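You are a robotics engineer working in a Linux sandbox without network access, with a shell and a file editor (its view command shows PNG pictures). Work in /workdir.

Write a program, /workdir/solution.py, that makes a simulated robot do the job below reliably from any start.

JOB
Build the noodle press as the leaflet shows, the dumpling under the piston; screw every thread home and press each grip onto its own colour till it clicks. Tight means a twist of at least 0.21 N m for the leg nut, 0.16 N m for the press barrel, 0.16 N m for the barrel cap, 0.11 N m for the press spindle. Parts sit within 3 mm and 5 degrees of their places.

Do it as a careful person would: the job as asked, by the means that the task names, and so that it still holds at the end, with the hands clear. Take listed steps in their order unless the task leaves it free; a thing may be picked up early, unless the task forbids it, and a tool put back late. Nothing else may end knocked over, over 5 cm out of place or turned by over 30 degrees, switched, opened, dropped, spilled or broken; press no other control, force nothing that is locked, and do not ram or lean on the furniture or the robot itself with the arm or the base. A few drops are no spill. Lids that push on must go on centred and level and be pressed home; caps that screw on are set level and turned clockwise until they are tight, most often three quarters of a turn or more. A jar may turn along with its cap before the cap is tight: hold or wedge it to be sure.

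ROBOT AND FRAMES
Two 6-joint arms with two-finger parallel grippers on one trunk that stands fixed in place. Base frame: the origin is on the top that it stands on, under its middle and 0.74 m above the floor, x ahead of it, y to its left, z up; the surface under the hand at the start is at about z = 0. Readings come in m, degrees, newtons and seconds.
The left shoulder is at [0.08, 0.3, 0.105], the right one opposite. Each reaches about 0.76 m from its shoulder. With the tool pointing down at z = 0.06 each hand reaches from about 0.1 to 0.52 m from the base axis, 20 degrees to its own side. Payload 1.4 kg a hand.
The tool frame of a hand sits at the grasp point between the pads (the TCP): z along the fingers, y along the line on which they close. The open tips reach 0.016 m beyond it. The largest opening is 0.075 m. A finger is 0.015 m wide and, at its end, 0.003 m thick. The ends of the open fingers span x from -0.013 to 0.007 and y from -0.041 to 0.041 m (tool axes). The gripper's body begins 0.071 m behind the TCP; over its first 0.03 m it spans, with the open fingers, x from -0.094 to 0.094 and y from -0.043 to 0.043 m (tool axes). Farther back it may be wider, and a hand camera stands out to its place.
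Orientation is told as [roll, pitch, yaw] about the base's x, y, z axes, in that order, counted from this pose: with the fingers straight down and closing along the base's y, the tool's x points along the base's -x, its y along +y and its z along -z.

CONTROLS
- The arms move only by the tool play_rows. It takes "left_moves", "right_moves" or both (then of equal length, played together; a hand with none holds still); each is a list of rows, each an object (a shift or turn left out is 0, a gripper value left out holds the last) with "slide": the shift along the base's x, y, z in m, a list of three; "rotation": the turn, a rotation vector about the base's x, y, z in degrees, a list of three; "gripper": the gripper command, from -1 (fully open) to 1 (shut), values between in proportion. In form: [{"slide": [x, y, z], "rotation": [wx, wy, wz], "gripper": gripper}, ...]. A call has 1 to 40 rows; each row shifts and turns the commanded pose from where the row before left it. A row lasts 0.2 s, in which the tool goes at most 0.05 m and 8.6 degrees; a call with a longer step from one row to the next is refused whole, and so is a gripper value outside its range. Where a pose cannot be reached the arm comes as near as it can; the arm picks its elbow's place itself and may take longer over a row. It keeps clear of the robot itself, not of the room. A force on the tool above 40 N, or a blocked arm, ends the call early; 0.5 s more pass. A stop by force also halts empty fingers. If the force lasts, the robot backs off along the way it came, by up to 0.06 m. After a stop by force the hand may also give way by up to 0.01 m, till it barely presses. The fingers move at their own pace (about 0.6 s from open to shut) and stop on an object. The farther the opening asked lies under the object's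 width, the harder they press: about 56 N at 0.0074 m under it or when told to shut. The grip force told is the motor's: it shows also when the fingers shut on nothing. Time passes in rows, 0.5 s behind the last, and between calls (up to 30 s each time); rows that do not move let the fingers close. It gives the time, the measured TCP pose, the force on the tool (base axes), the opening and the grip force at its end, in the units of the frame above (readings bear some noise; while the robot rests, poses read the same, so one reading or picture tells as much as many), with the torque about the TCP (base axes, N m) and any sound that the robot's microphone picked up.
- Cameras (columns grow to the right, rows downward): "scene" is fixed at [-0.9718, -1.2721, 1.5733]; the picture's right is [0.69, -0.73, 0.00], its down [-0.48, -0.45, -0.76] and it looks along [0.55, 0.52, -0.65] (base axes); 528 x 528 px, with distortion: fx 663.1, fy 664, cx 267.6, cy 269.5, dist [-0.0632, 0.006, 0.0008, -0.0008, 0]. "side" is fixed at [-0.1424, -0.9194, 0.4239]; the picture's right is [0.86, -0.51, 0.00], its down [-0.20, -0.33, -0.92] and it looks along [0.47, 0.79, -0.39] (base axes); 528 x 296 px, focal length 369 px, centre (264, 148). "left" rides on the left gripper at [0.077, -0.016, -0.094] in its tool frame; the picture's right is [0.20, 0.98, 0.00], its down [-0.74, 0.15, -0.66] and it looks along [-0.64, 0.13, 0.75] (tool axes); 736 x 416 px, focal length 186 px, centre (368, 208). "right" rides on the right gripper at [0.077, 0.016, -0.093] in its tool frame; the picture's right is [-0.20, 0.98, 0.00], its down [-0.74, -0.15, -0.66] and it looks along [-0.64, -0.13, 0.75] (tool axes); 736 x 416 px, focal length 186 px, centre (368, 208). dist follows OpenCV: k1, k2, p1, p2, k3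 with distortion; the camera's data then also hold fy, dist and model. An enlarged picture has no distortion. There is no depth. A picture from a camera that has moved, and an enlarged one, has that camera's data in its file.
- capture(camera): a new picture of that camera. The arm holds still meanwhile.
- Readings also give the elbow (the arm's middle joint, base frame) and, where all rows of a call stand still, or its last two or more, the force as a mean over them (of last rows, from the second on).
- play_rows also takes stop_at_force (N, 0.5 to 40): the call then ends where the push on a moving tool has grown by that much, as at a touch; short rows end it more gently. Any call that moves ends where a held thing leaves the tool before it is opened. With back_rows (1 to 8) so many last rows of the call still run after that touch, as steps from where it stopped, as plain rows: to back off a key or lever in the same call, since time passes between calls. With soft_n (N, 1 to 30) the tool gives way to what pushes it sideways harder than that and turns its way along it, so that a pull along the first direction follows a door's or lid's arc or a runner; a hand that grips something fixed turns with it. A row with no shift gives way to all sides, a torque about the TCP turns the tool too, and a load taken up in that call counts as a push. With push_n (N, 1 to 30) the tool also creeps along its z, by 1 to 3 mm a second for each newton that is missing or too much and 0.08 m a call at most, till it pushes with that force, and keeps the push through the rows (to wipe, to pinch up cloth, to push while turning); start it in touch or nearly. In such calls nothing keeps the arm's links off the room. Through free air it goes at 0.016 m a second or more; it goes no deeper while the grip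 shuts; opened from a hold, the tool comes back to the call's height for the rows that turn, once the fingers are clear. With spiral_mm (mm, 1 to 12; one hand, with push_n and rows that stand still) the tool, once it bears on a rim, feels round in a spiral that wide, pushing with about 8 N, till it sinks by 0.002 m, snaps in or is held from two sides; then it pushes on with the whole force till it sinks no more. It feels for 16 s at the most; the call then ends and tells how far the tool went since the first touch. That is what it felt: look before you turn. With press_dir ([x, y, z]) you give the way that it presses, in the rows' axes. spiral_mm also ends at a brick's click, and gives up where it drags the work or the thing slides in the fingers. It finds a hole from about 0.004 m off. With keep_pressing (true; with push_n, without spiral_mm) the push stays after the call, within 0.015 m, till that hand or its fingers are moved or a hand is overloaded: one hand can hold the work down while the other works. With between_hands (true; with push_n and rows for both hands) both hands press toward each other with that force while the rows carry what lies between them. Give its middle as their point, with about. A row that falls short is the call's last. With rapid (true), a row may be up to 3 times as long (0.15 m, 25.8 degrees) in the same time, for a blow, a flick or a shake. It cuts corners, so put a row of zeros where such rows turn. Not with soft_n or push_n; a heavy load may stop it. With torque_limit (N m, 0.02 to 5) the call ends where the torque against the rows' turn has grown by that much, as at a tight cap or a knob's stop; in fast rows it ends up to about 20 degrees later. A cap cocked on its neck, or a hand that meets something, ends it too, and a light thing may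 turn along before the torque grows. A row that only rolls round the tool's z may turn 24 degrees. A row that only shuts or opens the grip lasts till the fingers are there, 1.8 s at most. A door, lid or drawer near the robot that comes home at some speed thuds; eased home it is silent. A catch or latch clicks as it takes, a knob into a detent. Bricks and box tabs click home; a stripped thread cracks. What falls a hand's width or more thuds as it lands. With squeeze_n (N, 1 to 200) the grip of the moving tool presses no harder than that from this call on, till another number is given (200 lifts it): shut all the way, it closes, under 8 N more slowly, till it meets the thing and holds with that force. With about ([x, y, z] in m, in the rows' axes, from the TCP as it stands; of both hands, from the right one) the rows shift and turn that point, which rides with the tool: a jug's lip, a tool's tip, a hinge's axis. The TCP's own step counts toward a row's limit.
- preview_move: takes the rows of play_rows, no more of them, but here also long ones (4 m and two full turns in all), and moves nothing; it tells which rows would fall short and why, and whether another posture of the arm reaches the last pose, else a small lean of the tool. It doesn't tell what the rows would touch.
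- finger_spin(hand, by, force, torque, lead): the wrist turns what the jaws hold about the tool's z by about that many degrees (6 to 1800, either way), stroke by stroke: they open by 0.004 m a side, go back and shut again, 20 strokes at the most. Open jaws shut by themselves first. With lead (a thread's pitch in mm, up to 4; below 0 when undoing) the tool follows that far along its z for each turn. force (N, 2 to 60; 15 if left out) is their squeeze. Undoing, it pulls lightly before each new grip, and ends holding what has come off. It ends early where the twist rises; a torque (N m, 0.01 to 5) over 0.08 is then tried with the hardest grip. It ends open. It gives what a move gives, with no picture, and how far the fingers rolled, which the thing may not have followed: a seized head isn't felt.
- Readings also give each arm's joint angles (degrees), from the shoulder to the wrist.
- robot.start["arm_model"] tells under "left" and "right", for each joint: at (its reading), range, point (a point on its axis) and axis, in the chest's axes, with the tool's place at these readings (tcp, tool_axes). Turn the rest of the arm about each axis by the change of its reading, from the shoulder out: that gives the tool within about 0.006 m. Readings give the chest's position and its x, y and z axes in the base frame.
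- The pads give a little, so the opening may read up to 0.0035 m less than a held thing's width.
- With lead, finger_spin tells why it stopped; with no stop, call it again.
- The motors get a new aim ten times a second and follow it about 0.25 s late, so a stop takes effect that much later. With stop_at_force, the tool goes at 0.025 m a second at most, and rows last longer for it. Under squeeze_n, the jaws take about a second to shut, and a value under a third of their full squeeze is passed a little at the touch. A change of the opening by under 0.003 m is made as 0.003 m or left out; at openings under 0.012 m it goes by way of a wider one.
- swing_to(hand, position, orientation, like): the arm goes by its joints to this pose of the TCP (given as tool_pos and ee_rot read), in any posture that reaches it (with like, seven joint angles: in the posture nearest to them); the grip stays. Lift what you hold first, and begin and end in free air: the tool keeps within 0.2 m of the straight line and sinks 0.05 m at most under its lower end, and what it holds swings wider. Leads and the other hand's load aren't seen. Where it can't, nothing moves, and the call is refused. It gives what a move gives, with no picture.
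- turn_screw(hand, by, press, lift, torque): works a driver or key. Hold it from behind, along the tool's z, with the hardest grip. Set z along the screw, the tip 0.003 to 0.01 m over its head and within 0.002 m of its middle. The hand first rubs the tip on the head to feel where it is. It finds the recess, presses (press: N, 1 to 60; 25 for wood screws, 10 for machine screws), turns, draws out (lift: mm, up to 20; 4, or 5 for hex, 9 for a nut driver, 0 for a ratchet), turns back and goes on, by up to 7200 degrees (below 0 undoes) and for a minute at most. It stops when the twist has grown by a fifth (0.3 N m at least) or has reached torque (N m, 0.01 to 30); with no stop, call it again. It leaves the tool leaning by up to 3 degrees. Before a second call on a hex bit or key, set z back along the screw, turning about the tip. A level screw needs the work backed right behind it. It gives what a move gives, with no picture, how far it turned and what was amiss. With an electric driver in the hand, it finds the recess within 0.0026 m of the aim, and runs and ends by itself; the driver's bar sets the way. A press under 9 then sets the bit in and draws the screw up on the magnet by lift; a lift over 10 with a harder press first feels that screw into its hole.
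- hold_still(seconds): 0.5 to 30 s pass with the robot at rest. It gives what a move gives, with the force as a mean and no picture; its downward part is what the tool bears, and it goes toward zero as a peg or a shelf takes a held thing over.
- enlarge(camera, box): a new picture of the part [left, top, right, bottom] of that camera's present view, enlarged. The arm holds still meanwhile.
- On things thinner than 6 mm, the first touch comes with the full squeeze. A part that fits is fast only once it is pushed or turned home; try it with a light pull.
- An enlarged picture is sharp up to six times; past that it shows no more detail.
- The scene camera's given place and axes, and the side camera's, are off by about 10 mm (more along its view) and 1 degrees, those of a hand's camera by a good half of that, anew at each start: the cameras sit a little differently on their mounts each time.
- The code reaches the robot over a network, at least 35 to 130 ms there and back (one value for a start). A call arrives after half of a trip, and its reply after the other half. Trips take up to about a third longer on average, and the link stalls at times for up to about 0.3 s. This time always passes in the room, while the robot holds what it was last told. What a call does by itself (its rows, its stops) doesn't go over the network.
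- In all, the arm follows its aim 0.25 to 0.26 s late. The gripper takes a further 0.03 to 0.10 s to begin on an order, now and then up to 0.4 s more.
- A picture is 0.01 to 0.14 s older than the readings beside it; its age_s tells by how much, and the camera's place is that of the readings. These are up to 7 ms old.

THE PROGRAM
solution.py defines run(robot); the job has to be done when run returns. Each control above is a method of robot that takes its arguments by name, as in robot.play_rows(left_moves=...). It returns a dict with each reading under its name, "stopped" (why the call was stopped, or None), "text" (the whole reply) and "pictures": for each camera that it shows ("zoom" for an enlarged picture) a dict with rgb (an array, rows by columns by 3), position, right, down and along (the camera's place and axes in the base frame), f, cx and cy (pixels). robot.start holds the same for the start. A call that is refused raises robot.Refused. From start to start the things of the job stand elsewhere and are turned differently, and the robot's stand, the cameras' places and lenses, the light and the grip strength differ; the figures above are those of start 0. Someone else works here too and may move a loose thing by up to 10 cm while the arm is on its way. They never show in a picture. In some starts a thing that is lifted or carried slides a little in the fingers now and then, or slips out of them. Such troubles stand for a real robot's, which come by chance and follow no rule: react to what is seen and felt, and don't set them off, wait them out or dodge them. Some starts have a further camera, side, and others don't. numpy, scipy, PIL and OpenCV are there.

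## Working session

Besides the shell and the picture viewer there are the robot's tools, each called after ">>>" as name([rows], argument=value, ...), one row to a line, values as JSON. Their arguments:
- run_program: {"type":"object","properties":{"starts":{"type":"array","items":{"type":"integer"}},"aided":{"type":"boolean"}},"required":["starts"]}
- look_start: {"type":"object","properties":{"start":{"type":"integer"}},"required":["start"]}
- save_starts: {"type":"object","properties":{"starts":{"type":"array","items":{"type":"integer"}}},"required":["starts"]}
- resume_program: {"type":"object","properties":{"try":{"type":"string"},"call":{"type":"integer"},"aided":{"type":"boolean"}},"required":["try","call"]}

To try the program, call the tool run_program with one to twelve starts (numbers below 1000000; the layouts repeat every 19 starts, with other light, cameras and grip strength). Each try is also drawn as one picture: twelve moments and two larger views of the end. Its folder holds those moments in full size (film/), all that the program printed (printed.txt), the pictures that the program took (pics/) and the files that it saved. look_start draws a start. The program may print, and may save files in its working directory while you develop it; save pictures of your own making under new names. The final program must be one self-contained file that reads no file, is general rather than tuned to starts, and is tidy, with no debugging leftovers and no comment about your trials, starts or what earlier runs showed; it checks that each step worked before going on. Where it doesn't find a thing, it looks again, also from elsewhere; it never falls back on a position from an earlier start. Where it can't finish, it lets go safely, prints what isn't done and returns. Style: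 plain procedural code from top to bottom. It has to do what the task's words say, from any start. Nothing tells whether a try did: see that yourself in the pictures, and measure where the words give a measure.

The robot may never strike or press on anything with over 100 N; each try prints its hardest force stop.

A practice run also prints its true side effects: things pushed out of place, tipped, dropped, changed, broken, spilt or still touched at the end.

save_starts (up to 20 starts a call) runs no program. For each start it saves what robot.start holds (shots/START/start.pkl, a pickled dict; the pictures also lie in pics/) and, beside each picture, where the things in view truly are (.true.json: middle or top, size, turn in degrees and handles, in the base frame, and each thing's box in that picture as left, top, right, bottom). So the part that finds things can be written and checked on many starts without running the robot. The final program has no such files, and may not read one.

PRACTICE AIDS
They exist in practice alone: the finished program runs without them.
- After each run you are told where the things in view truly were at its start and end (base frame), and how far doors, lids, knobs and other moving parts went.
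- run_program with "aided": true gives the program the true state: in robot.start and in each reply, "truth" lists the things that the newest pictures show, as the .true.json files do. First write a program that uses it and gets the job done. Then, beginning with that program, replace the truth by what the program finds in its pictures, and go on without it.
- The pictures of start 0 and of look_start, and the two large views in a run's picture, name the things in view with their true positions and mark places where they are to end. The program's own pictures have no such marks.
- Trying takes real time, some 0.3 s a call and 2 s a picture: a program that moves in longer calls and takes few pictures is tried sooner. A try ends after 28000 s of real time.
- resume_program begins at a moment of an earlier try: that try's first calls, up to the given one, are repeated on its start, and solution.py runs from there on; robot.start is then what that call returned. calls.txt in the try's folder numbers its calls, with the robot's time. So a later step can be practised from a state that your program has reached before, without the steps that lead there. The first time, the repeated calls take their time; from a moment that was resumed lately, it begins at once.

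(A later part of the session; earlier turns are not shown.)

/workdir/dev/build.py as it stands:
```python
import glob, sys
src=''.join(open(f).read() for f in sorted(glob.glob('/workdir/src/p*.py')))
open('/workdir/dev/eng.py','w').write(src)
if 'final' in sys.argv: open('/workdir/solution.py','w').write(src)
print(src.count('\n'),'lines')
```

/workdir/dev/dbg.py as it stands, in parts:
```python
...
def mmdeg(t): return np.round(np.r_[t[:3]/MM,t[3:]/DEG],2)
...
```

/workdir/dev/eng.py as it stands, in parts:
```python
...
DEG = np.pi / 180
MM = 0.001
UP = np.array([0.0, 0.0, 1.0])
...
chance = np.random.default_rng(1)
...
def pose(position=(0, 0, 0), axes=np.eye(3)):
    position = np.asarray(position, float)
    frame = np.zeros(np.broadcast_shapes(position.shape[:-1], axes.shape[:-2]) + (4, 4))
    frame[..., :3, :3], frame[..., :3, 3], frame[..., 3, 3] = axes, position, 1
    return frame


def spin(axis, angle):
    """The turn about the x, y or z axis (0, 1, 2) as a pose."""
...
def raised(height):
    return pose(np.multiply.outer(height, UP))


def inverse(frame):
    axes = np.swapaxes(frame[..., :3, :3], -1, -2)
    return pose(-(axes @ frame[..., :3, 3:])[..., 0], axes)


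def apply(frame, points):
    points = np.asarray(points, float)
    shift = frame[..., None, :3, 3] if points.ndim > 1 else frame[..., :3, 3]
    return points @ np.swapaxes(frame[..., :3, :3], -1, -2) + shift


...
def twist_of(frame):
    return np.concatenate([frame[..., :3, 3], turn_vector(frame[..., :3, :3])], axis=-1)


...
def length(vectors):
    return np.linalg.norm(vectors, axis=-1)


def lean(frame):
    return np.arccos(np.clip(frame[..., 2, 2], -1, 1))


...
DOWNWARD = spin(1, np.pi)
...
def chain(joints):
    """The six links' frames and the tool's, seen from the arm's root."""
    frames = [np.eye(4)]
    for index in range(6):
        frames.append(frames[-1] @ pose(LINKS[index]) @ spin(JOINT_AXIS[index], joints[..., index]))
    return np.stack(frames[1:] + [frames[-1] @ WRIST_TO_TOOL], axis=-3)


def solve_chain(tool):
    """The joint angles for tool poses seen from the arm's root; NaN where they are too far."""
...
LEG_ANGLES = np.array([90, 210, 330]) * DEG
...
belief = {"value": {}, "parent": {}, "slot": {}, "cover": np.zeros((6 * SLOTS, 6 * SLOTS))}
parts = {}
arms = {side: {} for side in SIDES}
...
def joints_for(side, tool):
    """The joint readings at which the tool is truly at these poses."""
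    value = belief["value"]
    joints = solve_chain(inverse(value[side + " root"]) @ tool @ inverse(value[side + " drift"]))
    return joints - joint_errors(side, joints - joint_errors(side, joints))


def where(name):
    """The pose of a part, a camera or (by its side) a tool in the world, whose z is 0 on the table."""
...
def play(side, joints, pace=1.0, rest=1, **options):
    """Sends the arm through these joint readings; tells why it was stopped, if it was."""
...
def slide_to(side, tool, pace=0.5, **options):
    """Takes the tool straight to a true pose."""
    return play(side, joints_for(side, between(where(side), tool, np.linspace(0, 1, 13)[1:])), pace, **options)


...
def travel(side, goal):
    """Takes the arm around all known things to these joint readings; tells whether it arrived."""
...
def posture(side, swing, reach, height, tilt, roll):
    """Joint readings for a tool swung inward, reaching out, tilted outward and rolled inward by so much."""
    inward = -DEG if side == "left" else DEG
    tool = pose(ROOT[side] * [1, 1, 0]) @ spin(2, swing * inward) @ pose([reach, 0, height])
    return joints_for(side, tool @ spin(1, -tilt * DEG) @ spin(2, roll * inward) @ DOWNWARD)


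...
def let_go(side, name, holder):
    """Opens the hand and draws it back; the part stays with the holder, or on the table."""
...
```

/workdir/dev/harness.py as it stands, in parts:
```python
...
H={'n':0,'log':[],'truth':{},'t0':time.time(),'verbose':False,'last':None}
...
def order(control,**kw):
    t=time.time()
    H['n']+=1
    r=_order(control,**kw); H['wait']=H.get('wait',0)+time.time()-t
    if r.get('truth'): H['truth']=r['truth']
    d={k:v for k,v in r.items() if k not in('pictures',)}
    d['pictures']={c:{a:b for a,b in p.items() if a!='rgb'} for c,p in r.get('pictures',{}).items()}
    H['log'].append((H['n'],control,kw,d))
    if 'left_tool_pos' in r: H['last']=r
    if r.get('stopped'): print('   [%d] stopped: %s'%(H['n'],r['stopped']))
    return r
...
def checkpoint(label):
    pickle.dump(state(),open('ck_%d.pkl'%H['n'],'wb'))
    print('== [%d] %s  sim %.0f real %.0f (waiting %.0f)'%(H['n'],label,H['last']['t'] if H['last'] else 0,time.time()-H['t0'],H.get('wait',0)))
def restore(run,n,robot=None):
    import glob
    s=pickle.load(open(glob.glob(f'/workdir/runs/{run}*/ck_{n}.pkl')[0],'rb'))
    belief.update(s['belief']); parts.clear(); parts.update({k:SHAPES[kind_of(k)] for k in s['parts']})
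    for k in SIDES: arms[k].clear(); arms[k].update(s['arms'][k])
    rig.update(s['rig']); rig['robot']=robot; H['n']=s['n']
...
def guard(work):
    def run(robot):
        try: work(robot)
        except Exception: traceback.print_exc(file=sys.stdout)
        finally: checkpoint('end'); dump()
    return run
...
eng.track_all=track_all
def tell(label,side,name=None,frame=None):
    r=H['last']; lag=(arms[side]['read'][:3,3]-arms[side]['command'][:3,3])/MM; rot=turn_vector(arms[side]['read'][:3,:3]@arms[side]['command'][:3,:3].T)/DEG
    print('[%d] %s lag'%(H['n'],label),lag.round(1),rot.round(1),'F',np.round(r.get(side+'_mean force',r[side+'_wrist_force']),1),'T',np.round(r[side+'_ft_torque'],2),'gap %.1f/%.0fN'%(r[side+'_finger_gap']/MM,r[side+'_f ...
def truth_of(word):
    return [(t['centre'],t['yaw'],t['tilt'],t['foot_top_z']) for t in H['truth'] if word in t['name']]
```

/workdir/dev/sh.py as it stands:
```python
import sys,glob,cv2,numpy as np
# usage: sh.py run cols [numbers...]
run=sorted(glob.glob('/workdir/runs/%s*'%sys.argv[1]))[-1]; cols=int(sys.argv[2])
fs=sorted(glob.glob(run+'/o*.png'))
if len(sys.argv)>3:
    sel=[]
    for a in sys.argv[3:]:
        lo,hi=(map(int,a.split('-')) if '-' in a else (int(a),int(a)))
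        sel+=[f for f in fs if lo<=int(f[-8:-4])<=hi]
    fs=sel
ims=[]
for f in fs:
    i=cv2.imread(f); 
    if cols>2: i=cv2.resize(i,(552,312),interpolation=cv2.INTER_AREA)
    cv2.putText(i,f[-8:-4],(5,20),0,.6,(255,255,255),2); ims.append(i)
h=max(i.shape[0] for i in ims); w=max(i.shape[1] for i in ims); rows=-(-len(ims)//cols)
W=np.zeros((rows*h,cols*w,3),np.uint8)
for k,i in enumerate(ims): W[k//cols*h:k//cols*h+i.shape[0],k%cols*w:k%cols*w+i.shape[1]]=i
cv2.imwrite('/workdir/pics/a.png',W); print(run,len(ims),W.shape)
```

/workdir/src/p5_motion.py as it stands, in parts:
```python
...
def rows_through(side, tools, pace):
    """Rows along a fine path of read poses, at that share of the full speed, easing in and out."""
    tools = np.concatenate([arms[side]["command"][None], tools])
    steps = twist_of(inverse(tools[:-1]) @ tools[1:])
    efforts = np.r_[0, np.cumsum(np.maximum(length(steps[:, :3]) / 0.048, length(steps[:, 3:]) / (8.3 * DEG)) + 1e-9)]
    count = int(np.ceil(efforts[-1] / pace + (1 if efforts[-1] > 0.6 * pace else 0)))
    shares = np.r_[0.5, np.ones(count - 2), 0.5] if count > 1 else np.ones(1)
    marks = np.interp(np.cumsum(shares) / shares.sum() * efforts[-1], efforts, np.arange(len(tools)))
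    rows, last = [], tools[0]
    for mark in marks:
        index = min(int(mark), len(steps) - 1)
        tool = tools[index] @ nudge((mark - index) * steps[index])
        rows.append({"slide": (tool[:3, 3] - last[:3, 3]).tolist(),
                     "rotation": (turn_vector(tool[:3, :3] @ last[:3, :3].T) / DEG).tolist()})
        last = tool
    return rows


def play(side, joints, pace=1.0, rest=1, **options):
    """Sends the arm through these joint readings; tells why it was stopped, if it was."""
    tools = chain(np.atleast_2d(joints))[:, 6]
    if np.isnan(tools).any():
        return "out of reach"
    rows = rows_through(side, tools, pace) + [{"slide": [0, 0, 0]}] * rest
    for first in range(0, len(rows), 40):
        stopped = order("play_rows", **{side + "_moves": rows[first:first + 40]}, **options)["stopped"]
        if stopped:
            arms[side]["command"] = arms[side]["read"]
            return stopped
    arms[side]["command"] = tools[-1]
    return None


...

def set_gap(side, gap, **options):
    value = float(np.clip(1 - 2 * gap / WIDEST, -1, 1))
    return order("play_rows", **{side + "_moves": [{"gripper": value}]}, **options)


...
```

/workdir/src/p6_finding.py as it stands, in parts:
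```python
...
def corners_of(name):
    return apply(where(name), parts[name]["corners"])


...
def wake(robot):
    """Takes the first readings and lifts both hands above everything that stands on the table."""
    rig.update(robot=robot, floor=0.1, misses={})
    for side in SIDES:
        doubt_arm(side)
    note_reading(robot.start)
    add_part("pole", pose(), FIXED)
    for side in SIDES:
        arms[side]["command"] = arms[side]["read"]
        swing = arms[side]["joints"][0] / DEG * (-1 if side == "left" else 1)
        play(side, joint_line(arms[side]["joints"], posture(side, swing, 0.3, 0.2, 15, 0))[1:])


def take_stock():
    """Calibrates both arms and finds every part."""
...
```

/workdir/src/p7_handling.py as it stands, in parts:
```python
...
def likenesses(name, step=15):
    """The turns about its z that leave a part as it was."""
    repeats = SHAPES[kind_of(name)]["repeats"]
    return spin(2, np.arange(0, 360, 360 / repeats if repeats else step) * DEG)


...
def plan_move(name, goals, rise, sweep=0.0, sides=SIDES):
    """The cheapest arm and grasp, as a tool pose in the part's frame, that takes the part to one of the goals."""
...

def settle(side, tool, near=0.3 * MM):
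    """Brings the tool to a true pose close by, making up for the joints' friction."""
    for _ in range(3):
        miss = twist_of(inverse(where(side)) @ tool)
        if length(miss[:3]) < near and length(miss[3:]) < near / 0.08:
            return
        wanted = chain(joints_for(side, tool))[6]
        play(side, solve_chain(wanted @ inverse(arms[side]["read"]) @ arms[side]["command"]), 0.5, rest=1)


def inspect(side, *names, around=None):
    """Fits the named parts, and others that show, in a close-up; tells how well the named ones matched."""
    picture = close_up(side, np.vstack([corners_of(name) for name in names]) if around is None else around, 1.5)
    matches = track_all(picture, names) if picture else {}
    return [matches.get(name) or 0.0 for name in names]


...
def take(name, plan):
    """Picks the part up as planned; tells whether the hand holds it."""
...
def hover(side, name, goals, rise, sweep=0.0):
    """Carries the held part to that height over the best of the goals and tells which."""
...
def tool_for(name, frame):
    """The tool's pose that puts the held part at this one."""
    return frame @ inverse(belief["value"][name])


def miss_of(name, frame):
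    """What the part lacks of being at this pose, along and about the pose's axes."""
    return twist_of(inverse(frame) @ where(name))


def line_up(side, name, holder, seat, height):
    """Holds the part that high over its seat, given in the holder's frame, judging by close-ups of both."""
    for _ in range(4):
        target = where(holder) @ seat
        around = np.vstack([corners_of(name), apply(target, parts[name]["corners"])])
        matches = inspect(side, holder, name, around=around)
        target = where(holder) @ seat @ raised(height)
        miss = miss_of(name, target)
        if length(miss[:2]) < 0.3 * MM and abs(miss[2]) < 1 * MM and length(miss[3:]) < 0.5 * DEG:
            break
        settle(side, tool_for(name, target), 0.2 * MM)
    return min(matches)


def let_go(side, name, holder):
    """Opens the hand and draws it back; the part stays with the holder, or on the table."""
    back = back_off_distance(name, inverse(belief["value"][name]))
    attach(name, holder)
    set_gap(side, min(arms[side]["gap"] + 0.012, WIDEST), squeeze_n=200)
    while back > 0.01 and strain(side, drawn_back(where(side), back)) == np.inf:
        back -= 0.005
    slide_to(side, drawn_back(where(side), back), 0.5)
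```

>>> resume_program(try="012_start0", call=128, aided=true)

```text
start 0: the program ran to its end; ended at 223 s after 41 calls; force stops 0; side effects: np leg2 is still touched; picture: runs/014_start0/film.png
truly, at the start (base frame, m): press base middle [0.271, -0.11, 0.018], turned -90.0 degrees; noodle dish middle [0.197, 0.315, 0.014], turned 89.0 degrees; press leg middle [0.377, -0.289, 0.054], turned -90.0 degrees; press leg middle [0.377, -0.339, 0.054], turned -90.0 degrees; press leg middle [0.377, -0.389, 0.054], turned -90.0 degrees; press top plate middle [0.161, 0.113, 0.009], turned -107.0 degrees; noodle die middle [0.176, -0.401, 0.008], turned -166.0 degrees; rice dumpling middle [0.484, 0.149, 0.02], turned 95.0 degrees; press piston middle [0.246, -0.279, 0.015], turned -157.0 degrees; leg nut middle [0.416, -0.161, 0.007], turned 70.0 degrees; leg nut middle [0.004, -0.213, 0.007], turned 132.0 degrees; leg nut middle [0.032, -0.11, 0.007], turned -141.0 degrees; press barrel middle [0.343, 0.299, 0.039], turned 100.0 degrees; barrel cap middle [0.2, -0.536, 0.014], turned -172.0 degrees; press spindle middle [0.377, -0.449, 0.046], turned 0.0 degrees; red spindle grip middle [0.272, -0.39, 0.011], turned -85.0 degrees
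truly, at the end (base frame, m): press base middle [0.271, -0.11, 0.018], turned -90.0 degrees; noodle dish middle [0.197, 0.315, 0.014], turned 89.0 degrees; press leg middle [0.378, -0.289, 0.054], turned -90.0 degrees; press leg middle [0.377, -0.339, 0.054], turned -90.0 degrees; press leg middle [0.232, -0.18, 0.062], turned -30.0 degrees; press top plate middle [0.161, 0.113, 0.009], turned -107.0 degrees; noodle die middle [0.176, -0.401, 0.008], turned -166.0 degrees; rice dumpling middle [0.484, 0.149, 0.02], turned 95.0 degrees; press piston middle [0.246, -0.279, 0.015], turned -157.0 degrees; leg nut middle [0.416, -0.161, 0.007], turned 70.0 degrees; leg nut middle [0.004, -0.213, 0.007], turned 132.0 degrees; leg nut middle [0.032, -0.11, 0.007], turned -141.0 degrees; press barrel middle [0.343, 0.299, 0.039], turned 100.0 degrees; barrel cap middle [0.2, -0.536, 0.014], turned -172.0 degrees; press spindle middle [0.377, -0.449, 0.046], turned 0.0 degrees; red spindle grip middle [0.272, -0.39, 0.011], turned -85.0 degrees
right 0.3476778964530385 7.500000000000012
   [133] base 0.70 spindle 0.82 leg 3 0.78 leg 2 0.70 red grip 0.73 nut 1 0.71 leaflet 0.99 rack 0.52
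   [134] leg 3 0.68
   [139] leg 3 0.75
   [145] leg 3 0.86
   [147] leg 3 0.78
take True
[147] taken lag [ 0.8 -0.2 -0.1] [0.1 0.1 0. ] F [ 0.8 -0.1 -2.8] T [ 0.03 -0.01  0.02] gap 13.4/56N 
== [147] taken  sim 182 real 33 (waiting 17)
   [151] base 0.61 leg 3 0.93
   [155] base 0.59 leg 3 0.90
   [159] base 0.56 leg 3 0.93
   [163] base 0.61 leg 3 0.88
0.608722695886705
[166] lined lag [-0.7 -0.8  2.6] [-0.   0.3  0.6] F [ 1.   1.2 -1.6] T [-0.01  0.02  0.  ] gap 13.4/56N [-1.4  0.2 26.   0.   0.1 -0.1]
== [166] lined  sim 201 real 59 (waiting 41)
   text: ['the right tool went since the first touch: [0.0007, -0.0004, 0.0]']
[167] pushed 20 s lag [ -0.4  -1.8 -23.6] [0.8 0.7 0. ] F [-0.1  0.6  7. ] T [-0.04 -0.06  0.07] gap 13.4/56N [-1.5 -0.3 -0.   0.7 -0.4 -0.6]
[168] after lag [ -0.4  -1.8 -23.6] [ 0.8  0.7 -0.1] F [-0.2  3.4  9.4] T [-0.02  0.04  0.05] gap 13.4/56N [-1.4 -0.3 -0.   0.7 -0.4 -0.8]
   [169] base 0.64 leg 3 0.92
[169] seen lag [ -0.4  -1.8 -23.6] [ 0.8  0.7 -0.1] F [-0.2  3.4  9.4] T [-0.02  0.04  0.05] gap 13.4/56N [-1.6  0.3  0.4  0.8 -0.6 -0.7]
[([0.378, -0.289, 0.054], -90.0, 0, [0.006, 0.102]), ([0.377, -0.339, 0.054], -90.0, 0, [0.006, 0.102]), ([0.232, -0.18, 0.062], -30.0, 1, [0.014, 0.11])] [([0.271, -0.11, 0.018], -90.0, 0, [0.0, 0.036])]
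== [169] end  sim 223 real 90 (waiting 72)
```

```bash
cd /workdir && python dev/sh.py 014 2 147 151 163 169
```

```text
/workdir/runs/014_start0 4 (832, 1472, 3)
```

View /workdir/pics/a.png

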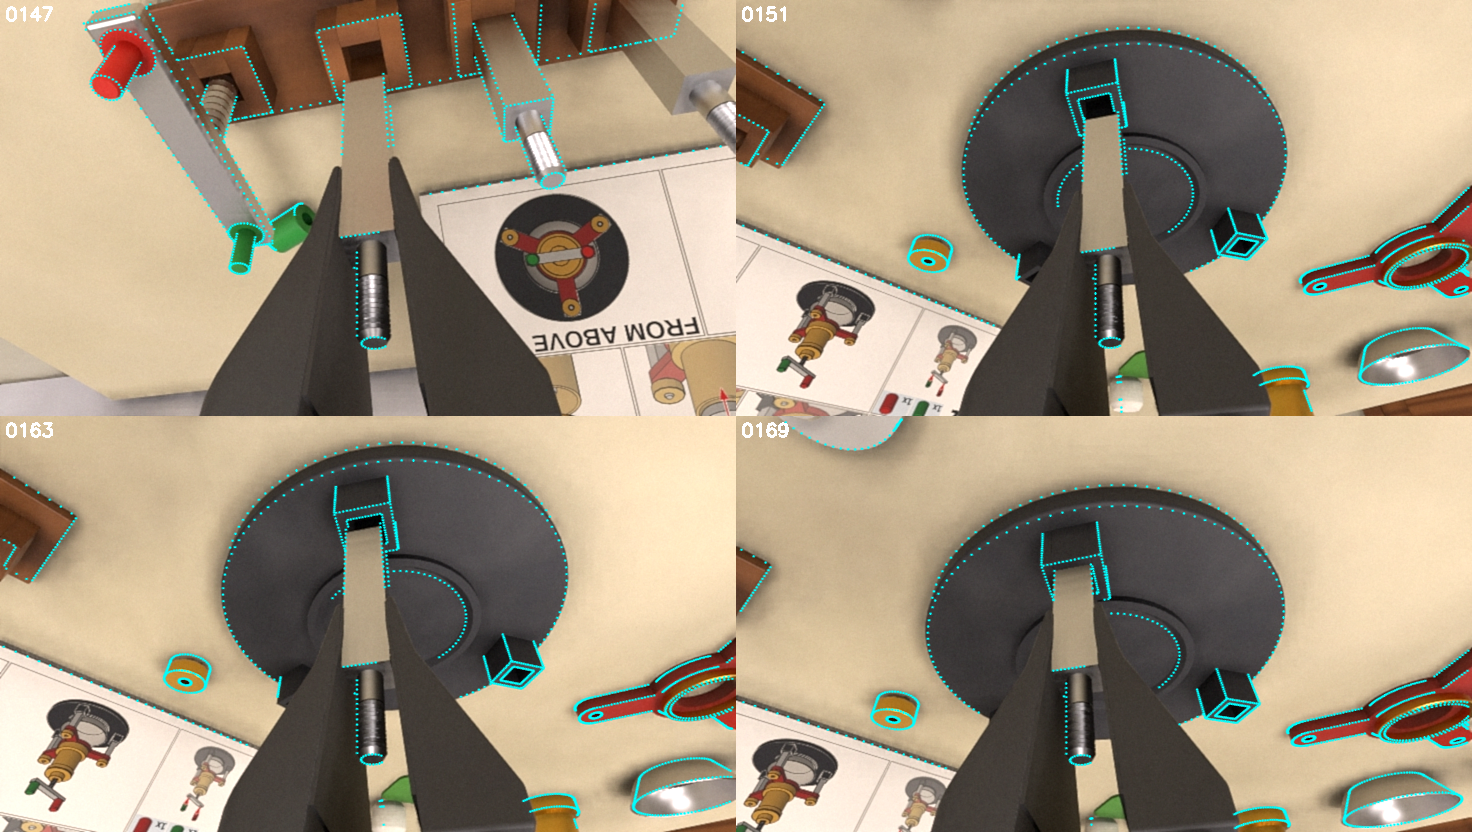

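```bash
cd /workdir && cat > solution.py <<'E'
import sys; sys.path.insert(0,'/workdir/dev')
from harness import *
B=np.array([.12,.25,.2,.3,.4,.55])*DEG
def work(robot):
    restore('014',169,robot); side=s='right'; name='leg 3'
    arms[s]['command']=arms[s]['read']
    T=where(s); r0=arms[s]['read'].copy()
    def rel(): return ((arms[s]['read'][:3,3]-r0[:3,3])/MM).round(1)
    eng.order('play_rows',right_moves=[{'slide':[0,0,0]}]*3); tell('rest',s); print(rel())
    for d in ([0,0,.003],[0,0,-.004],[0,0,-.008],[0,0,-.014],[0,0,0],[.004,0,0],[.008,0,0],[-.008,0,0],[0,0,0],[0,.008,0],[0,-.008,0],[0,0,0]):
        play(s,joints_for(s,pose(d)@T),.2,rest=4); tell(str(d),s); print('      moved',rel())
    let_go(s,name,'base'); print(truth_of('base'))
    q0=posture(s,30,.3,.16,10,0); travel(s,q0)
    for mode in (0,1):
      for k in range(7):
        q=q0+chance.normal(size=6)*2*DEG; play(s,q,.5); out=[]
        for it in range(4):
            out.append(length(chain(q)[6,:3,3]-arms[s]['read'][:3,3])/MM)
            if it==3: break
            miss=q-arms[s]['joints']; c=solve_chain(arms[s]['command']); sg=np.sign(miss)
            if mode==0: new=c+miss
            else: new=np.where(np.abs(miss)>.04*DEG,q+sg*np.maximum(B,sg*(c-arms[s]['joints'])),c)
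            play(s,new,.5,rest=0)
        print(mode,np.round(out,1),((q-arms[s]['joints'])/DEG).round(2))
run=guard(work)
E
```

```text
(no output)
```

>>> resume_program(try="014_start0", call=169, aided=true)

```text
start 0: the program ran to its end; ended at 304 s after 73 calls; force stops 1, the hardest at 44 N; side effects: none; picture: runs/015_start0/film.png
truly, at the start (base frame, m): press base middle [0.271, -0.11, 0.018], turned -90.0 degrees; noodle dish middle [0.197, 0.315, 0.014], turned 89.0 degrees; press leg middle [0.377, -0.289, 0.054], turned -90.0 degrees; press leg middle [0.377, -0.339, 0.054], turned -90.0 degrees; press leg middle [0.377, -0.389, 0.054], turned -90.0 degrees; press top plate middle [0.161, 0.113, 0.009], turned -107.0 degrees; noodle die middle [0.176, -0.401, 0.008], turned -166.0 degrees; rice dumpling middle [0.484, 0.149, 0.02], turned 95.0 degrees; press piston middle [0.246, -0.279, 0.015], turned -157.0 degrees; leg nut middle [0.416, -0.161, 0.007], turned 70.0 degrees; leg nut middle [0.004, -0.213, 0.007], turned 132.0 degrees; leg nut middle [0.032, -0.11, 0.007], turned -141.0 degrees; press barrel middle [0.343, 0.299, 0.039], turned 100.0 degrees; barrel cap middle [0.2, -0.536, 0.014], turned -172.0 degrees; press spindle middle [0.377, -0.449, 0.046], turned 0.0 degrees; red spindle grip middle [0.272, -0.39, 0.011], turned -85.0 degrees
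truly, at the end (base frame, m): press base middle [0.271, -0.11, 0.018], turned -90.0 degrees; noodle dish middle [0.197, 0.315, 0.014], turned 89.0 degrees; press leg middle [0.378, -0.289, 0.054], turned -90.0 degrees; press leg middle [0.377, -0.339, 0.054], turned -90.0 degrees; press leg middle [0.231, -0.179, 0.062], turned -30.0 degrees; press top plate middle [0.161, 0.113, 0.009], turned -107.0 degrees; noodle die middle [0.176, -0.401, 0.008], turned -166.0 degrees; rice dumpling middle [0.484, 0.149, 0.02], turned 95.0 degrees; press piston middle [0.246, -0.279, 0.015], turned -157.0 degrees; leg nut middle [0.416, -0.161, 0.007], turned 70.0 degrees; leg nut middle [0.004, -0.213, 0.007], turned 132.0 degrees; leg nut middle [0.032, -0.11, 0.007], turned -141.0 degrees; press barrel middle [0.343, 0.299, 0.039], turned 100.0 degrees; barrel cap middle [0.2, -0.536, 0.014], turned -172.0 degrees; press spindle middle [0.377, -0.449, 0.046], turned 0.0 degrees; red spindle grip middle [0.272, -0.39, 0.011], turned -85.0 degrees
    moved [-0.3 -0.6 -0.4]
[173] [0, 0, -0.008] lag [-2.  -1.7  4.3] [-0.   0.1  0.1] F [-1.5  3.1 24.8] T [-0.15  0.02  0.13] gap 13.4/56N 
      moved [-2.1 -1.7 -3.7]
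   [174] stopped: stopped in row 4 (right hand): the force on the tool passed its limit at 44 N (the readings are from after the stop); the commanded pose is now the measured one
[174] [0, 0, -0.014] lag [0. 0. 0.] [0. 0. 0.] F [-1.6  3.5 40.5] T [ 0.   -0.09 -0.02] gap 13.4/57N 
      moved [-1.1  0.  -0.7]
[175] [0, 0, 0] lag [-0.2  0.6 -0.3] [0.1 0.2 0. ] F [-1.7  0.2 13.9] T [ 0.01 -0.07  0.02] gap 13.4/56N 
      moved [-0.4  0.9 -0.3]
[176] [0.004, 0, 0] lag [-3.3 -0.1 -0.3] [ 0.2  0.9 -0.4] F [-2.8  1.5 14.2] T [ 0.   -0.07  0.01] gap 13.4/56N 
      moved [ 0.4  0.4 -0.3]
[177] [0.008, 0, 0] lag [-6.7  0.2 -0.3] [0.3 1.6 0. ] F [-4.4  2.2 13.7] T [-0.09 -0.15  0.14] gap 13.4/56N 
      moved [ 1.2  0.2 -0.3]
[178] [-0.008, 0, 0] lag [ 5.   1.5 -0.6] [ 0.3 -0.8  0.9] F [ 2.6  0.3 17.1] T [0.07 0.11 0.07] gap 13.4/56N 
      moved [-3.   1.6 -0.6]
[179] [0, 0, 0] lag [-0.4  0.1 -0.7] [-0.   0.2 -0.1] F [-1.3  0.9 16.4] T [-0.01 -0.07  0.01] gap 13.4/56N 
      moved [-0.8  0.8 -0.7]
[180] [0, 0.008, 0] lag [-1.5 -4.3 -0.6] [-1.2  0.6  0.5] F [-0.6 -2.4 12.7] T [ 0.14 -0.03  0.04] gap 13.4/56N 
      moved [-1.4  3.7 -0.5]
[181] [0, -0.008, 0] lag [ 0.5  5.9 -0.4] [ 1.3  0.3 -0.4] F [-0.   5.2 14.2] T [-0.07  0.04  0.06] gap 13.4/56N 
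      moved [-0.1 -1.3 -0.4]
[182] [0, 0, 0] lag [-0.6  1.1 -0.4] [0.3 0.3 0.5] F [-0.6 -0.2 13.4] T [-0.01 -0.06  0.04] gap 13.4/56N 
      moved [-0.7  1.3 -0.4]
[([0.271, -0.11, 0.018], -90.0, 0, [0.0, 0.036])]
0 [5.7 1.  1.4 0.7] [-0.1  -0.06  0.04  0.09  0.25 -0.14]
0 [2.8 1.6 0.7 0.4] [ 0.02 -0.08  0.05 -0.13  0.02  0.08]
0 [5.8 0.6 0.7 0.6] [-0.07  0.02  0.09 -0.11  0.04 -0.03]
0 [5.4 0.8 1.  0.6] [-0.03 -0.11  0.08  0.05  0.11  0.17]
0 [3.5 2.2 1.4 1. ] [ 0.06  0.14 -0.02 -0.14 -0.17 -0.02]
0 [5.6 0.4 0.5 0.5] [ 0.06 -0.11  0.21 -0.12 -0.1   0.16]
0 [4.5 2.  1.  0.8] [-0.01  0.06  0.1  -0.06 -0.14 -0.2 ]
1 [5.4 1.6 1.3 1.5] [-0.09  0.09  0.14  0.13  0.02 -0.14]
1 [5.1 1.2 2.  2.3] [ 0.35 -0.39  0.17 -0.12 -0.05 -0.36]
1 [6.8 1.1 2.2 3.1] [ 0.34 -0.21 -0.34  0.23 -0.01  0.01]
1 [4.9 0.6 4.1 2.4] [ 0.4   0.27 -0.5   0.12 -0.13 -0.03]
1 [6.3 2.5 0.9 2.5] [ 0.15  0.2  -0.68  0.24 -0.23  0.08]
1 [5.  1.7 1.1 3.3] [-0.04 -0.01 -0.63  0.08  0.06 -0.1 ]
1 [4.8 2.1 0.1 0.2] [ 0.03  0.    0.03  0.02 -0.09 -0.03]
== [242] end  sim 304 real 128 (waiting 65)
```

```bash
cd /workdir
python - <<'E'
import re
p='/workdir/src/p5_motion.py'; s=open(p).read()
s=s.replace('''np.concatenate([arms[side]["command"][None], tools])''','''np.concatenate([arms[side]["read"][None], tools])''')
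s=s.replace('''        if stopped:
            arms[side]["command"] = arms[side]["read"]
            return stopped
    arms[side]["command"] = tools[-1]
    return None
''','''        if stopped:
            return stopped
    return None
''')
s=s.replace('''def set_gap(''','''def read_way(side, way):
    """A true direction as the arm's readings count it."""
    here, there = chain(joints_for(side, pose(np.outer([0, 0.004], way)) @ where(side)))[:, 6, :3, 3]
    return np.nan_to_num((there - here) / length(there - here), nan=0.0).tolist()


def push(side, way, force, seconds, **options):
    """Feels its way along a direction till it bears with that force."""
    rows = [{"slide": [0, 0, 0]}] * min(40, round(seconds / 0.2))
    return order("play_rows", **{side + "_moves": rows}, push_n=force, press_dir=read_way(side, way), **options)


def set_gap(''')
open(p,'w').write(s)
p='/workdir/src/p6_finding.py'; s=open(p).read()
s=s.replace('''        arms[side]["command"] = arms[side]["read"]\n''','')
open(p,'w').write(s)
p='/workdir/src/p7_handling.py'; s=open(p).read()
s=s.replace('''        wanted = chain(joints_for(side, tool))[6]
        play(side, solve_chain(wanted @ inverse(arms[side]["read"]) @ arms[side]["command"]), 0.5, rest=1)
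''','''        play(side, joints_for(side, tool), 0.5, rest=0)
''').replace("def settle(side, tool, near=0.3 * MM)","def settle(side, tool, near=0.5 * MM)")
a=s.index("def line_up"); b=s.index("def let_go")
s=s[:a]+'''def line_up(side, name, holder, seat, height):
    """Holds the part that high over its seat, given in the holder's frame, judging by close-ups of both."""
    for above in (height + 0.004, height):
        around = np.vstack([corners_of(name), apply(where(holder) @ seat, parts[name]["corners"])])
        matches = inspect(side, holder, name, around=around)
        settle(side, tool_for(name, where(holder) @ seat @ raised(above)))
    return min(matches)


'''+s[b:]
open(p,'w').write(s)
p='/workdir/dev/harness.py'; s=open(p).read()
a=s.index("def tell"); b=s.index("def truth_of")
s=s[:a]+'''def tell(label,side,name=None,frame=None):
    r=H['last']
    print('[%d] t%.0f %s'%(H['n'],r['t'],label),'F',np.round(r.get(side+'_mean force',r[side+'_wrist_force']),1),'T',np.round(r[side+'_ft_torque'],2),'gap %.1f/%.0fN'%(r[side+'_finger_gap']/MM,r[side+'_finger_force']),'' if name is None else mmdeg(miss_of(name,frame)).round(1))
'''+s[b:]
s=s.replace('''    if r.get('stopped'): print('   [%d] stopped: %s'%(H['n'],r['stopped']))''','''    extra=[l for l in r.get('text','').split('\\n') if l and not l.startswith(('left_','right_','chest','t:','left joints','right joints','truth'))] if control not in('capture','enlarge') else []
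    if extra: print('   [%d] %s'%(H['n'],' | '.join(extra)[:200]))''')
open(p,'w').write(s)
E
python dev/build.py; cat > solution.py <<'E'
import sys; sys.path.insert(0,'/workdir/dev')
from harness import *
def put(name,holder,seats,mouth):
    plan=plan_move(name,where(holder)@seats,mouth+.012); side=plan['side']
    print(name,side,'cost %.2f tilt %.0f'%(plan['cost'],lean(plan['grasp']@DOWNWARD)/DEG))
    ok=take(name,plan)
    if not ok: print('take failed'); return False
    k=hover(side,name,where(holder)@seats,mouth+.012); seat=seats[k]
    line_up(side,name,holder,seat,mouth+.003); tell('lined',side,name,where(holder)@seat)
    push(side,-UP,5,(mouth+.003)/.016+.8); tell('pushed',side,name,where(holder)@seat)
    if miss_of(name,where(holder)@seat)[2]>.0025:
        push(side,-UP,10,1,spiral_mm=3); tell('spiral',side,name,where(holder)@seat)
    inspect(side,holder,name); tell('seen',side,name,where(holder)@seat)
    let_go(side,name,holder)
    inspect(side,name); tell('free',side,name,where(holder)@seat)
    checkpoint(name); return True
def work(robot):
    restore('011',110,robot); H['show']=1
    assert put('dish','base',raised(.014)@likenesses('dish'),.0035)
    for i in range(3):
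        assert put('leg %d'%(i+1),'base',spin(2,LEG_ANGLES[i])@pose([.08,0,.014])@likenesses('leg'),.022)
    assert put('plate','base',raised(.0844)@likenesses('plate'),.0256)
run=guard(work)
E
```

```text
1510 lines
```

>>> resume_program(try="011_start0", call=110, aided=true)

```text
start 0: the program ran to its end; ended at 388 s after 169 calls; force stops 0; side effects: none; picture: runs/016_start0/film.png
truly, at the start (base frame, m): press base middle [0.271, -0.11, 0.018], turned -90.0 degrees; noodle dish middle [0.197, 0.315, 0.014], turned 89.0 degrees; press leg middle [0.377, -0.289, 0.054], turned -90.0 degrees; press leg middle [0.377, -0.339, 0.054], turned -90.0 degrees; press leg middle [0.377, -0.389, 0.054], turned -90.0 degrees; press top plate middle [0.161, 0.113, 0.009], turned -107.0 degrees; noodle die middle [0.176, -0.401, 0.008], turned -166.0 degrees; rice dumpling middle [0.484, 0.149, 0.02], turned 95.0 degrees; press piston middle [0.246, -0.279, 0.015], turned -157.0 degrees; leg nut middle [0.416, -0.161, 0.007], turned 70.0 degrees; leg nut middle [0.004, -0.213, 0.007], turned 132.0 degrees; leg nut middle [0.032, -0.11, 0.007], turned -141.0 degrees; press barrel middle [0.343, 0.299, 0.039], turned 100.0 degrees; barrel cap middle [0.2, -0.536, 0.014], turned -172.0 degrees; press spindle middle [0.377, -0.449, 0.046], turned 0.0 degrees; red spindle grip middle [0.272, -0.39, 0.011], turned -85.0 degrees
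truly, at the end (base frame, m): press base middle [0.271, -0.109, 0.018], turned -90.0 degrees; noodle dish middle [0.27, -0.111, 0.028], turned 81.0 degrees; press leg middle [0.203, -0.223, 0.024], turned -33.0 degrees; press leg middle [0.274, -0.115, 0.035], turned -8.0 degrees; press leg middle [0.23, -0.043, 0.062], turned -60.0 degrees; press top plate middle [0.29, -0.111, 0.084], turned -90.0 degrees; noodle die middle [0.176, -0.401, 0.008], turned -166.0 degrees; rice dumpling middle [0.484, 0.149, 0.02], turned 95.0 degrees; press piston middle [0.246, -0.279, 0.015], turned -157.0 degrees; leg nut middle [0.416, -0.161, 0.007], turned 70.0 degrees; leg nut middle [0.004, -0.213, 0.007], turned 132.0 degrees; leg nut middle [0.032, -0.11, 0.007], turned -141.0 degrees; press barrel middle [0.343, 0.299, 0.039], turned 100.0 degrees; barrel cap middle [0.2, -0.536, 0.014], turned -172.0 degrees; press spindle middle [0.378, -0.449, 0.046], turned -1.0 degrees; red spindle grip middle [0.272, -0.39, 0.011], turned -85.0 degrees
 first touch: [0.0007, -0.0005, 0.0001]
[207] t283 spiral F [-0.6 -0.7  8.2] T [-0.09 -0.04  0.  ] gap 13.4/56N [ 1.   0.1 21.9  0.7  0.5  0.2]
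   [208] base 0.98 leg 2 0.67
[208] t283 seen F [-0.6 -0.7  8.2] T [-0.09 -0.04  0.  ] gap 13.4/56N [ 0.8  0.4 22.2  0.7  0.5  0.1]
   [211] leg 2 0.09
[211] t286 free F [-0.6  0.3 -0.8] T [ 0.04 -0.02 -0.02] gap 25.3/0N [ 0.8  0.4 22.1  0.7  0.6  0.1]
== [211] leg 2  sim 286 real 143 (waiting 132)
leg 3 right cost 0.35 tilt 8
   [216] base 0.78 spindle 0.80 leg 3 0.79 red grip 0.84 nut 1 0.63 leaflet 1.00 rack 0.69
   [217] leg 3 0.86
   [222] leg 3 0.83
   [227] leg 3 0.95
   [229] leg 3 0.84
   [233] base 0.86 leg 3 0.82
   [237] base 0.81 leg 3 0.95
[239] t314 lined F [ 1.5  3.5 -0.7] T [-0.05 -0.03  0.  ] gap 13.4/56N [ 0.6 -0.1 24.9  0.1 -0.3 -0.1]
[240] t317 pushed F [ 0.4  1.6 -0.1] T [-0.04  0.01  0.  ] gap 13.4/56N [-0.8  0.   8.1  0.3 -0.2 -0.1]
   [241] the right tool went since the first touch: [0.0008, -0.0005, 0.0001]
[241] t335 spiral F [-0.3 -0.3  7.9] T [-0.15  0.05  0.05] gap 13.4/55N [-0.4 -0.3  0.6  1.4  0.  -0.2]
   [242] base 0.67 leg 3 0.75
[242] t335 seen F [-0.3 -0.3  7.9] T [-0.15  0.05  0.05] gap 13.4/55N [-0.8  0.2  0.8  1.4  0.1 -0.3]
   [245] leg 3 0.87
[245] t339 free F [-0.7 -0.4 -1.9] T [ 0.03  0.03 -0.01] gap 25.3/0N [-1.1  0.5  1.2  0.2  0.2  0.1]
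== [245] leg 3  sim 339 real 205 (waiting 191)
plate right cost 0.68 tilt 15
   [249] plate 0.76 base 0.76 leg 3 0.87 leg 2 0.59 barrel 0.89 leaflet 0.95
   [250] plate 0.78
   [255] plate 0.74
   [261] plate 0.81
   [263] plate 0.76
   [266] base 0.93 plate 0.85
   [270] base 0.88 plate 0.83
[273] t367 lined F [-0.3 -0.5 -2.1] T [0.01 0.02 0.03] gap 62.6/55N [ 0.8 -0.1 28.2  0.  -0.1 -0.2]
[274] t370 pushed F [1.6 0.9 0.4] T [0.06 0.06 0.  ] gap 62.6/55N [ 0.1 -0.4 15.6 -0.  -0.1 -0.4]
   [275] the right tool went since the first touch: [0.0042, -0.0021, -0.0082] | stopped in row 5 (right hand): it sank and bears again, or is held from two sides; the commanded pose is now the measured one
[275] t384 spiral F [ 0.4 -3.   8. ] T [-0.04  0.15 -0.02] gap 62.2/54N [-0.6  1.4 -8.4  6.7  4.6  1.7]
   [276] base 0.77 plate 0.58
[276] t384 seen F [ 0.4 -3.   8. ] T [-0.04  0.15 -0.02] gap 62.2/54N [  2.4   1.7 -12.2  11.5  -2.2   0.8]
   [279] plate 0.74
[279] t388 free F [-0.7  0.8 -1.4] T [-0.03  0.   -0.07] gap 74.3/0N [-0.5  1.8 -7.9 16.5 -5.1  0.2]
== [279] plate  sim 388 real 267 (waiting 248)
== [279] end  sim 388 real 267 (waiting 248)
```

```bash
cd /workdir && cut -c1-220 runs/016_start0/printed.txt | head -60; python dev/sh.py 016 3 120-208
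```

```text
dish left cost 0.82 tilt 33
   [114] dish 0.98 barrel 0.81 base 0.68 leg 1 0.80 dumpling 0.80 nut 1 0.52 green grip 0.90 leaflet 0.87 rack 0.50
   [115] dish 0.96
   [120] dish 0.84
   [126] dish 0.89
   [128] dish 0.89
   [132] base 0.78 dish 0.96
   [136] base 0.83 dish 0.92
[139] t178 lined F [-2.5  2.2 -0.7] T [ 0.05 -0.03  0.02] gap 2.9/56N [ 0.7 -0.9  8.  -0.4 -0.   0.2]
[140] t180 pushed F [-0.4  1.7  2.8] T [ 0.06 -0.1   0.08] gap 2.9/56N [-1.2 -3.4 -2.9 -1.2  0.3 -0.2]
   [141] base 0.87 dish 0.81
[141] t180 seen F [-0.4  1.7  2.8] T [ 0.06 -0.1   0.08] gap 2.9/56N [ 0.1 -2.4 -1.3 -1.4  0.3 -0.1]
   [144] dish 0.95
[144] t182 free F [-0.9  1.  -2. ] T [ 0.   -0.02  0.07] gap 15.0/0N [ 0.4  0.6 -0.6 -1.3  0.1 -0.1]
== [144] dish  sim 182 real 35 (waiting 31)
leg 1 right cost 0.33 tilt 8
   [149] base 0.92 leg 1 0.73 leg 2 0.73 dish 0.91 spindle 0.91 leg 3 0.81 red grip 0.94 nut 1 0.70 green grip 0.77 dumpling 0.59 leaflet 1.00 rack 0.59
   [150] leg 1 0.91
   [155] leg 1 0.78
   [158] leg 1 0.95
   [160] leg 1 0.80
   [163] base 0.68 leg 1 0.96
   [167] base 0.65 leg 1 0.92
[170] t211 lined F [ 1.5  0.2 -0.6] T [-0.01  0.06  0.  ] gap 13.4/56N [ 0.6  0.1 24.7  0.1  0.   0. ]
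[171] t214 pushed F [1.  0.4 4. ] T [0.04 0.02 0.07] gap 13.4/56N [-0.   0.7 22.1  0.2  0.  -0.2]
   [172] the right tool went since the first touch: [0.001, -0.0003, 0.0001]
[172] t231 spiral F [-0.8 -0.1  8.2] T [ 0.06 -0.07  0.01] gap 13.4/56N [-0.3 -0.6 21.9  0.8  0.4 -0.4]
   [173] base 0.69 leg 1 0.91
[173] t231 seen F [-0.8 -0.1  8.2] T [ 0.06 -0.07  0.01] gap 13.4/56N [-0.3  0.3 22.3  1.   0.3 -0.4]
   [176] leg 1 0.14
[176] t235 free F [-1.1  0.  -0.6] T [0.03 0.01 0.  ] gap 25.3/0N [-0.2  0.3 22.2  1.   0.3 -0.5]
== [176] leg 1  sim 235 real 88 (waiting 80)
leg 2 right cost 0.41 tilt 8
   [181] base 0.81 leg 2 0.79 spindle 0.87 leg 3 0.74 cap 0.75 red grip 0.95 green grip 0.76 nut 1 0.70 leaflet 1.00 rack 0.65
   [182] leg 2 0.93
   [187] leg 2 0.91
   [193] leg 2 0.92
   [195] leg 2 0.81
   [198] base 0.92 leg 2 0.95
   [202] base 0.87 leg 2 0.89
[205] t262 lined F [2.8 2.1 0.6] T [-0.05 -0.02 -0.02] gap 13.4/56N [ 0.3  0.4 24.5  0.2  0.   0.2]
[206] t266 pushed F [1.5 1.  4.6] T [-0.06 -0.03  0.02] gap 13.4/56N [ 0.4  0.8 22.4  0.3 -0.2  0.2]
   [207] the right tool went since the first touch: [0.0007, -0.0005, 0.0001]
[207] t283 spiral F [-0.6 -0.7  8.2] T [-0.09 -0.04  0.  ] gap 13.4/56N [ 1.   0.1 21.9  0.7  0.5  0.2]
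   [208] base 0.98 leg 2 0.67
[208] t283 seen F [-0.6 -0.7  8.2] T [-0.09 -0.04  0.  ] gap 13.4/56N [ 0.8  0.4 22.2  0.7  0.5  0.1]
   [211] leg 2 0.09
[211] t286 free F [-0.6  0.3 -0.8] T [ 0.04 -0.02 -0.02] gap 25.3/0N [ 0.8  0.4 22.1  0.7  0.6  0.1]
== [211] leg 2  sim 286 real 143 (waiting 132)
leg 3 right cost 0.35 tilt 8
   [216] base 0.78 spindle 0.80 leg 3 0.79 red grip 0.84 nut 1 0.63 leaflet 1.00 rack 0.69
   [217] leg 3 0.86
   [222] leg 3 0.83
   [227] leg 3 0.95
   [229] leg 3 0.84
   [233] base 0.86 leg 3 0.82
   [237] base 0.81 leg 3 0.95
[239] t314 lined F [ 1.5  3.5 -0.7] T [-0.05 -0.03  0.  ] gap 13.4/56N [ 0.6 -0.1 24.9  0.1 -0.3 -0.1]
[240] t317 pushed F [ 0.4  1.6 -0.1] T [-0.04  0.01  0.  ] gap 13.4/56N [-0.8  0.   8.1  0.3 -0.2 -0.1]
   [241] the right tool went since the first touch: [0.0008, -0.0005, 0.0001]
/workdir/runs/016_start0 24 (2496, 1656, 3)
```

```bash
cd /workdir && cat > solution.py <<'E'
import sys; sys.path.insert(0,'/workdir/dev')
from harness import *
def tilt_in(side,name,seat,mouth,radius,az,alpha,d,over,force,err):
    F=seat@raised(mouth)@spin(2,az)
    def at(x,z,a): return pose(err)@F@pose([radius+x,0,z])@spin(1,a)@pose([-radius,0,0])@spin(2,-az)
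    slide_to(side,tool_for(name,at(-d,.002,alpha)),.5)
    settle(side,tool_for(name,at(-d,.001,alpha)),.7*MM)
    m0=mmdeg(miss_of(name,at(-d,.001,alpha)))
    push(side,-UP,force,1.0); 
    now=where(name); z=apply(inverse(F)@now@spin(2,az),[radius,0,0])
    path=[at(x,z[2],alpha) for x in np.linspace(-d,over,6)[1:]]
    play(side,joints_for(side,tool_for(name,np.array(path))),.04,rest=2,push_n=force,press_dir=read_way(side,-UP))
    z2=apply(inverse(F)@where(name)@spin(2,az),[radius,0,0])
    path=[at(z2[0]-radius+x,z2[2],a) for x,a in zip([0,0,0,-over/2,-over],alpha*np.array([.75,.5,.25,0,0]))]
    play(side,joints_for(side,tool_for(name,np.array(path))),.15,rest=2,push_n=force,press_dir=read_way(side,-UP))
    z3=miss_of(name,seat@raised(mouth))
    print('err',(err/MM).round(1),'start',m0[:3].round(1),'touch',(z/MM).round(1),'slid',(z2/MM).round(1),'end',mmdeg(z3).round(1),np.round(H['last'][side+'_wrist_force'],0))
def work(robot):
    restore('016',144,robot)
    name='leg 1'; holder='base'; mouth=.022; seats=spin(2,LEG_ANGLES[0])@pose([.08,0,.014])@likenesses('leg')
    plan=plan_move(name,where(holder)@seats,mouth+.012); side=plan['side']
    assert take(name,plan)
    k=hover(side,name,where(holder)@seats,mouth+.012); seat=seats[k]
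    line_up(side,name,holder,seat,mouth+.003); checkpoint('lined')
    for i in range(10):
        err=np.r_[chance.normal(size=2)*.7*MM,0]
        tilt_in(side,name,where(holder)@seat,mouth,.0099,(45+90*(i%4))*DEG,9*DEG,.0025,.004,3,err)
        slide_to(side,raised(.005)@tool_for(name,where(holder)@seat@raised(mouth)),.2)
        H['show']=0; inspect(side,holder,name); print('    in hand',mmdeg(twist_of(inverse(plan['grasp'])@inverse(belief['value'][name]))).round(1),truth_of('base')[0][:2])
run=guard(work)
E
```

```text
(no output)
```

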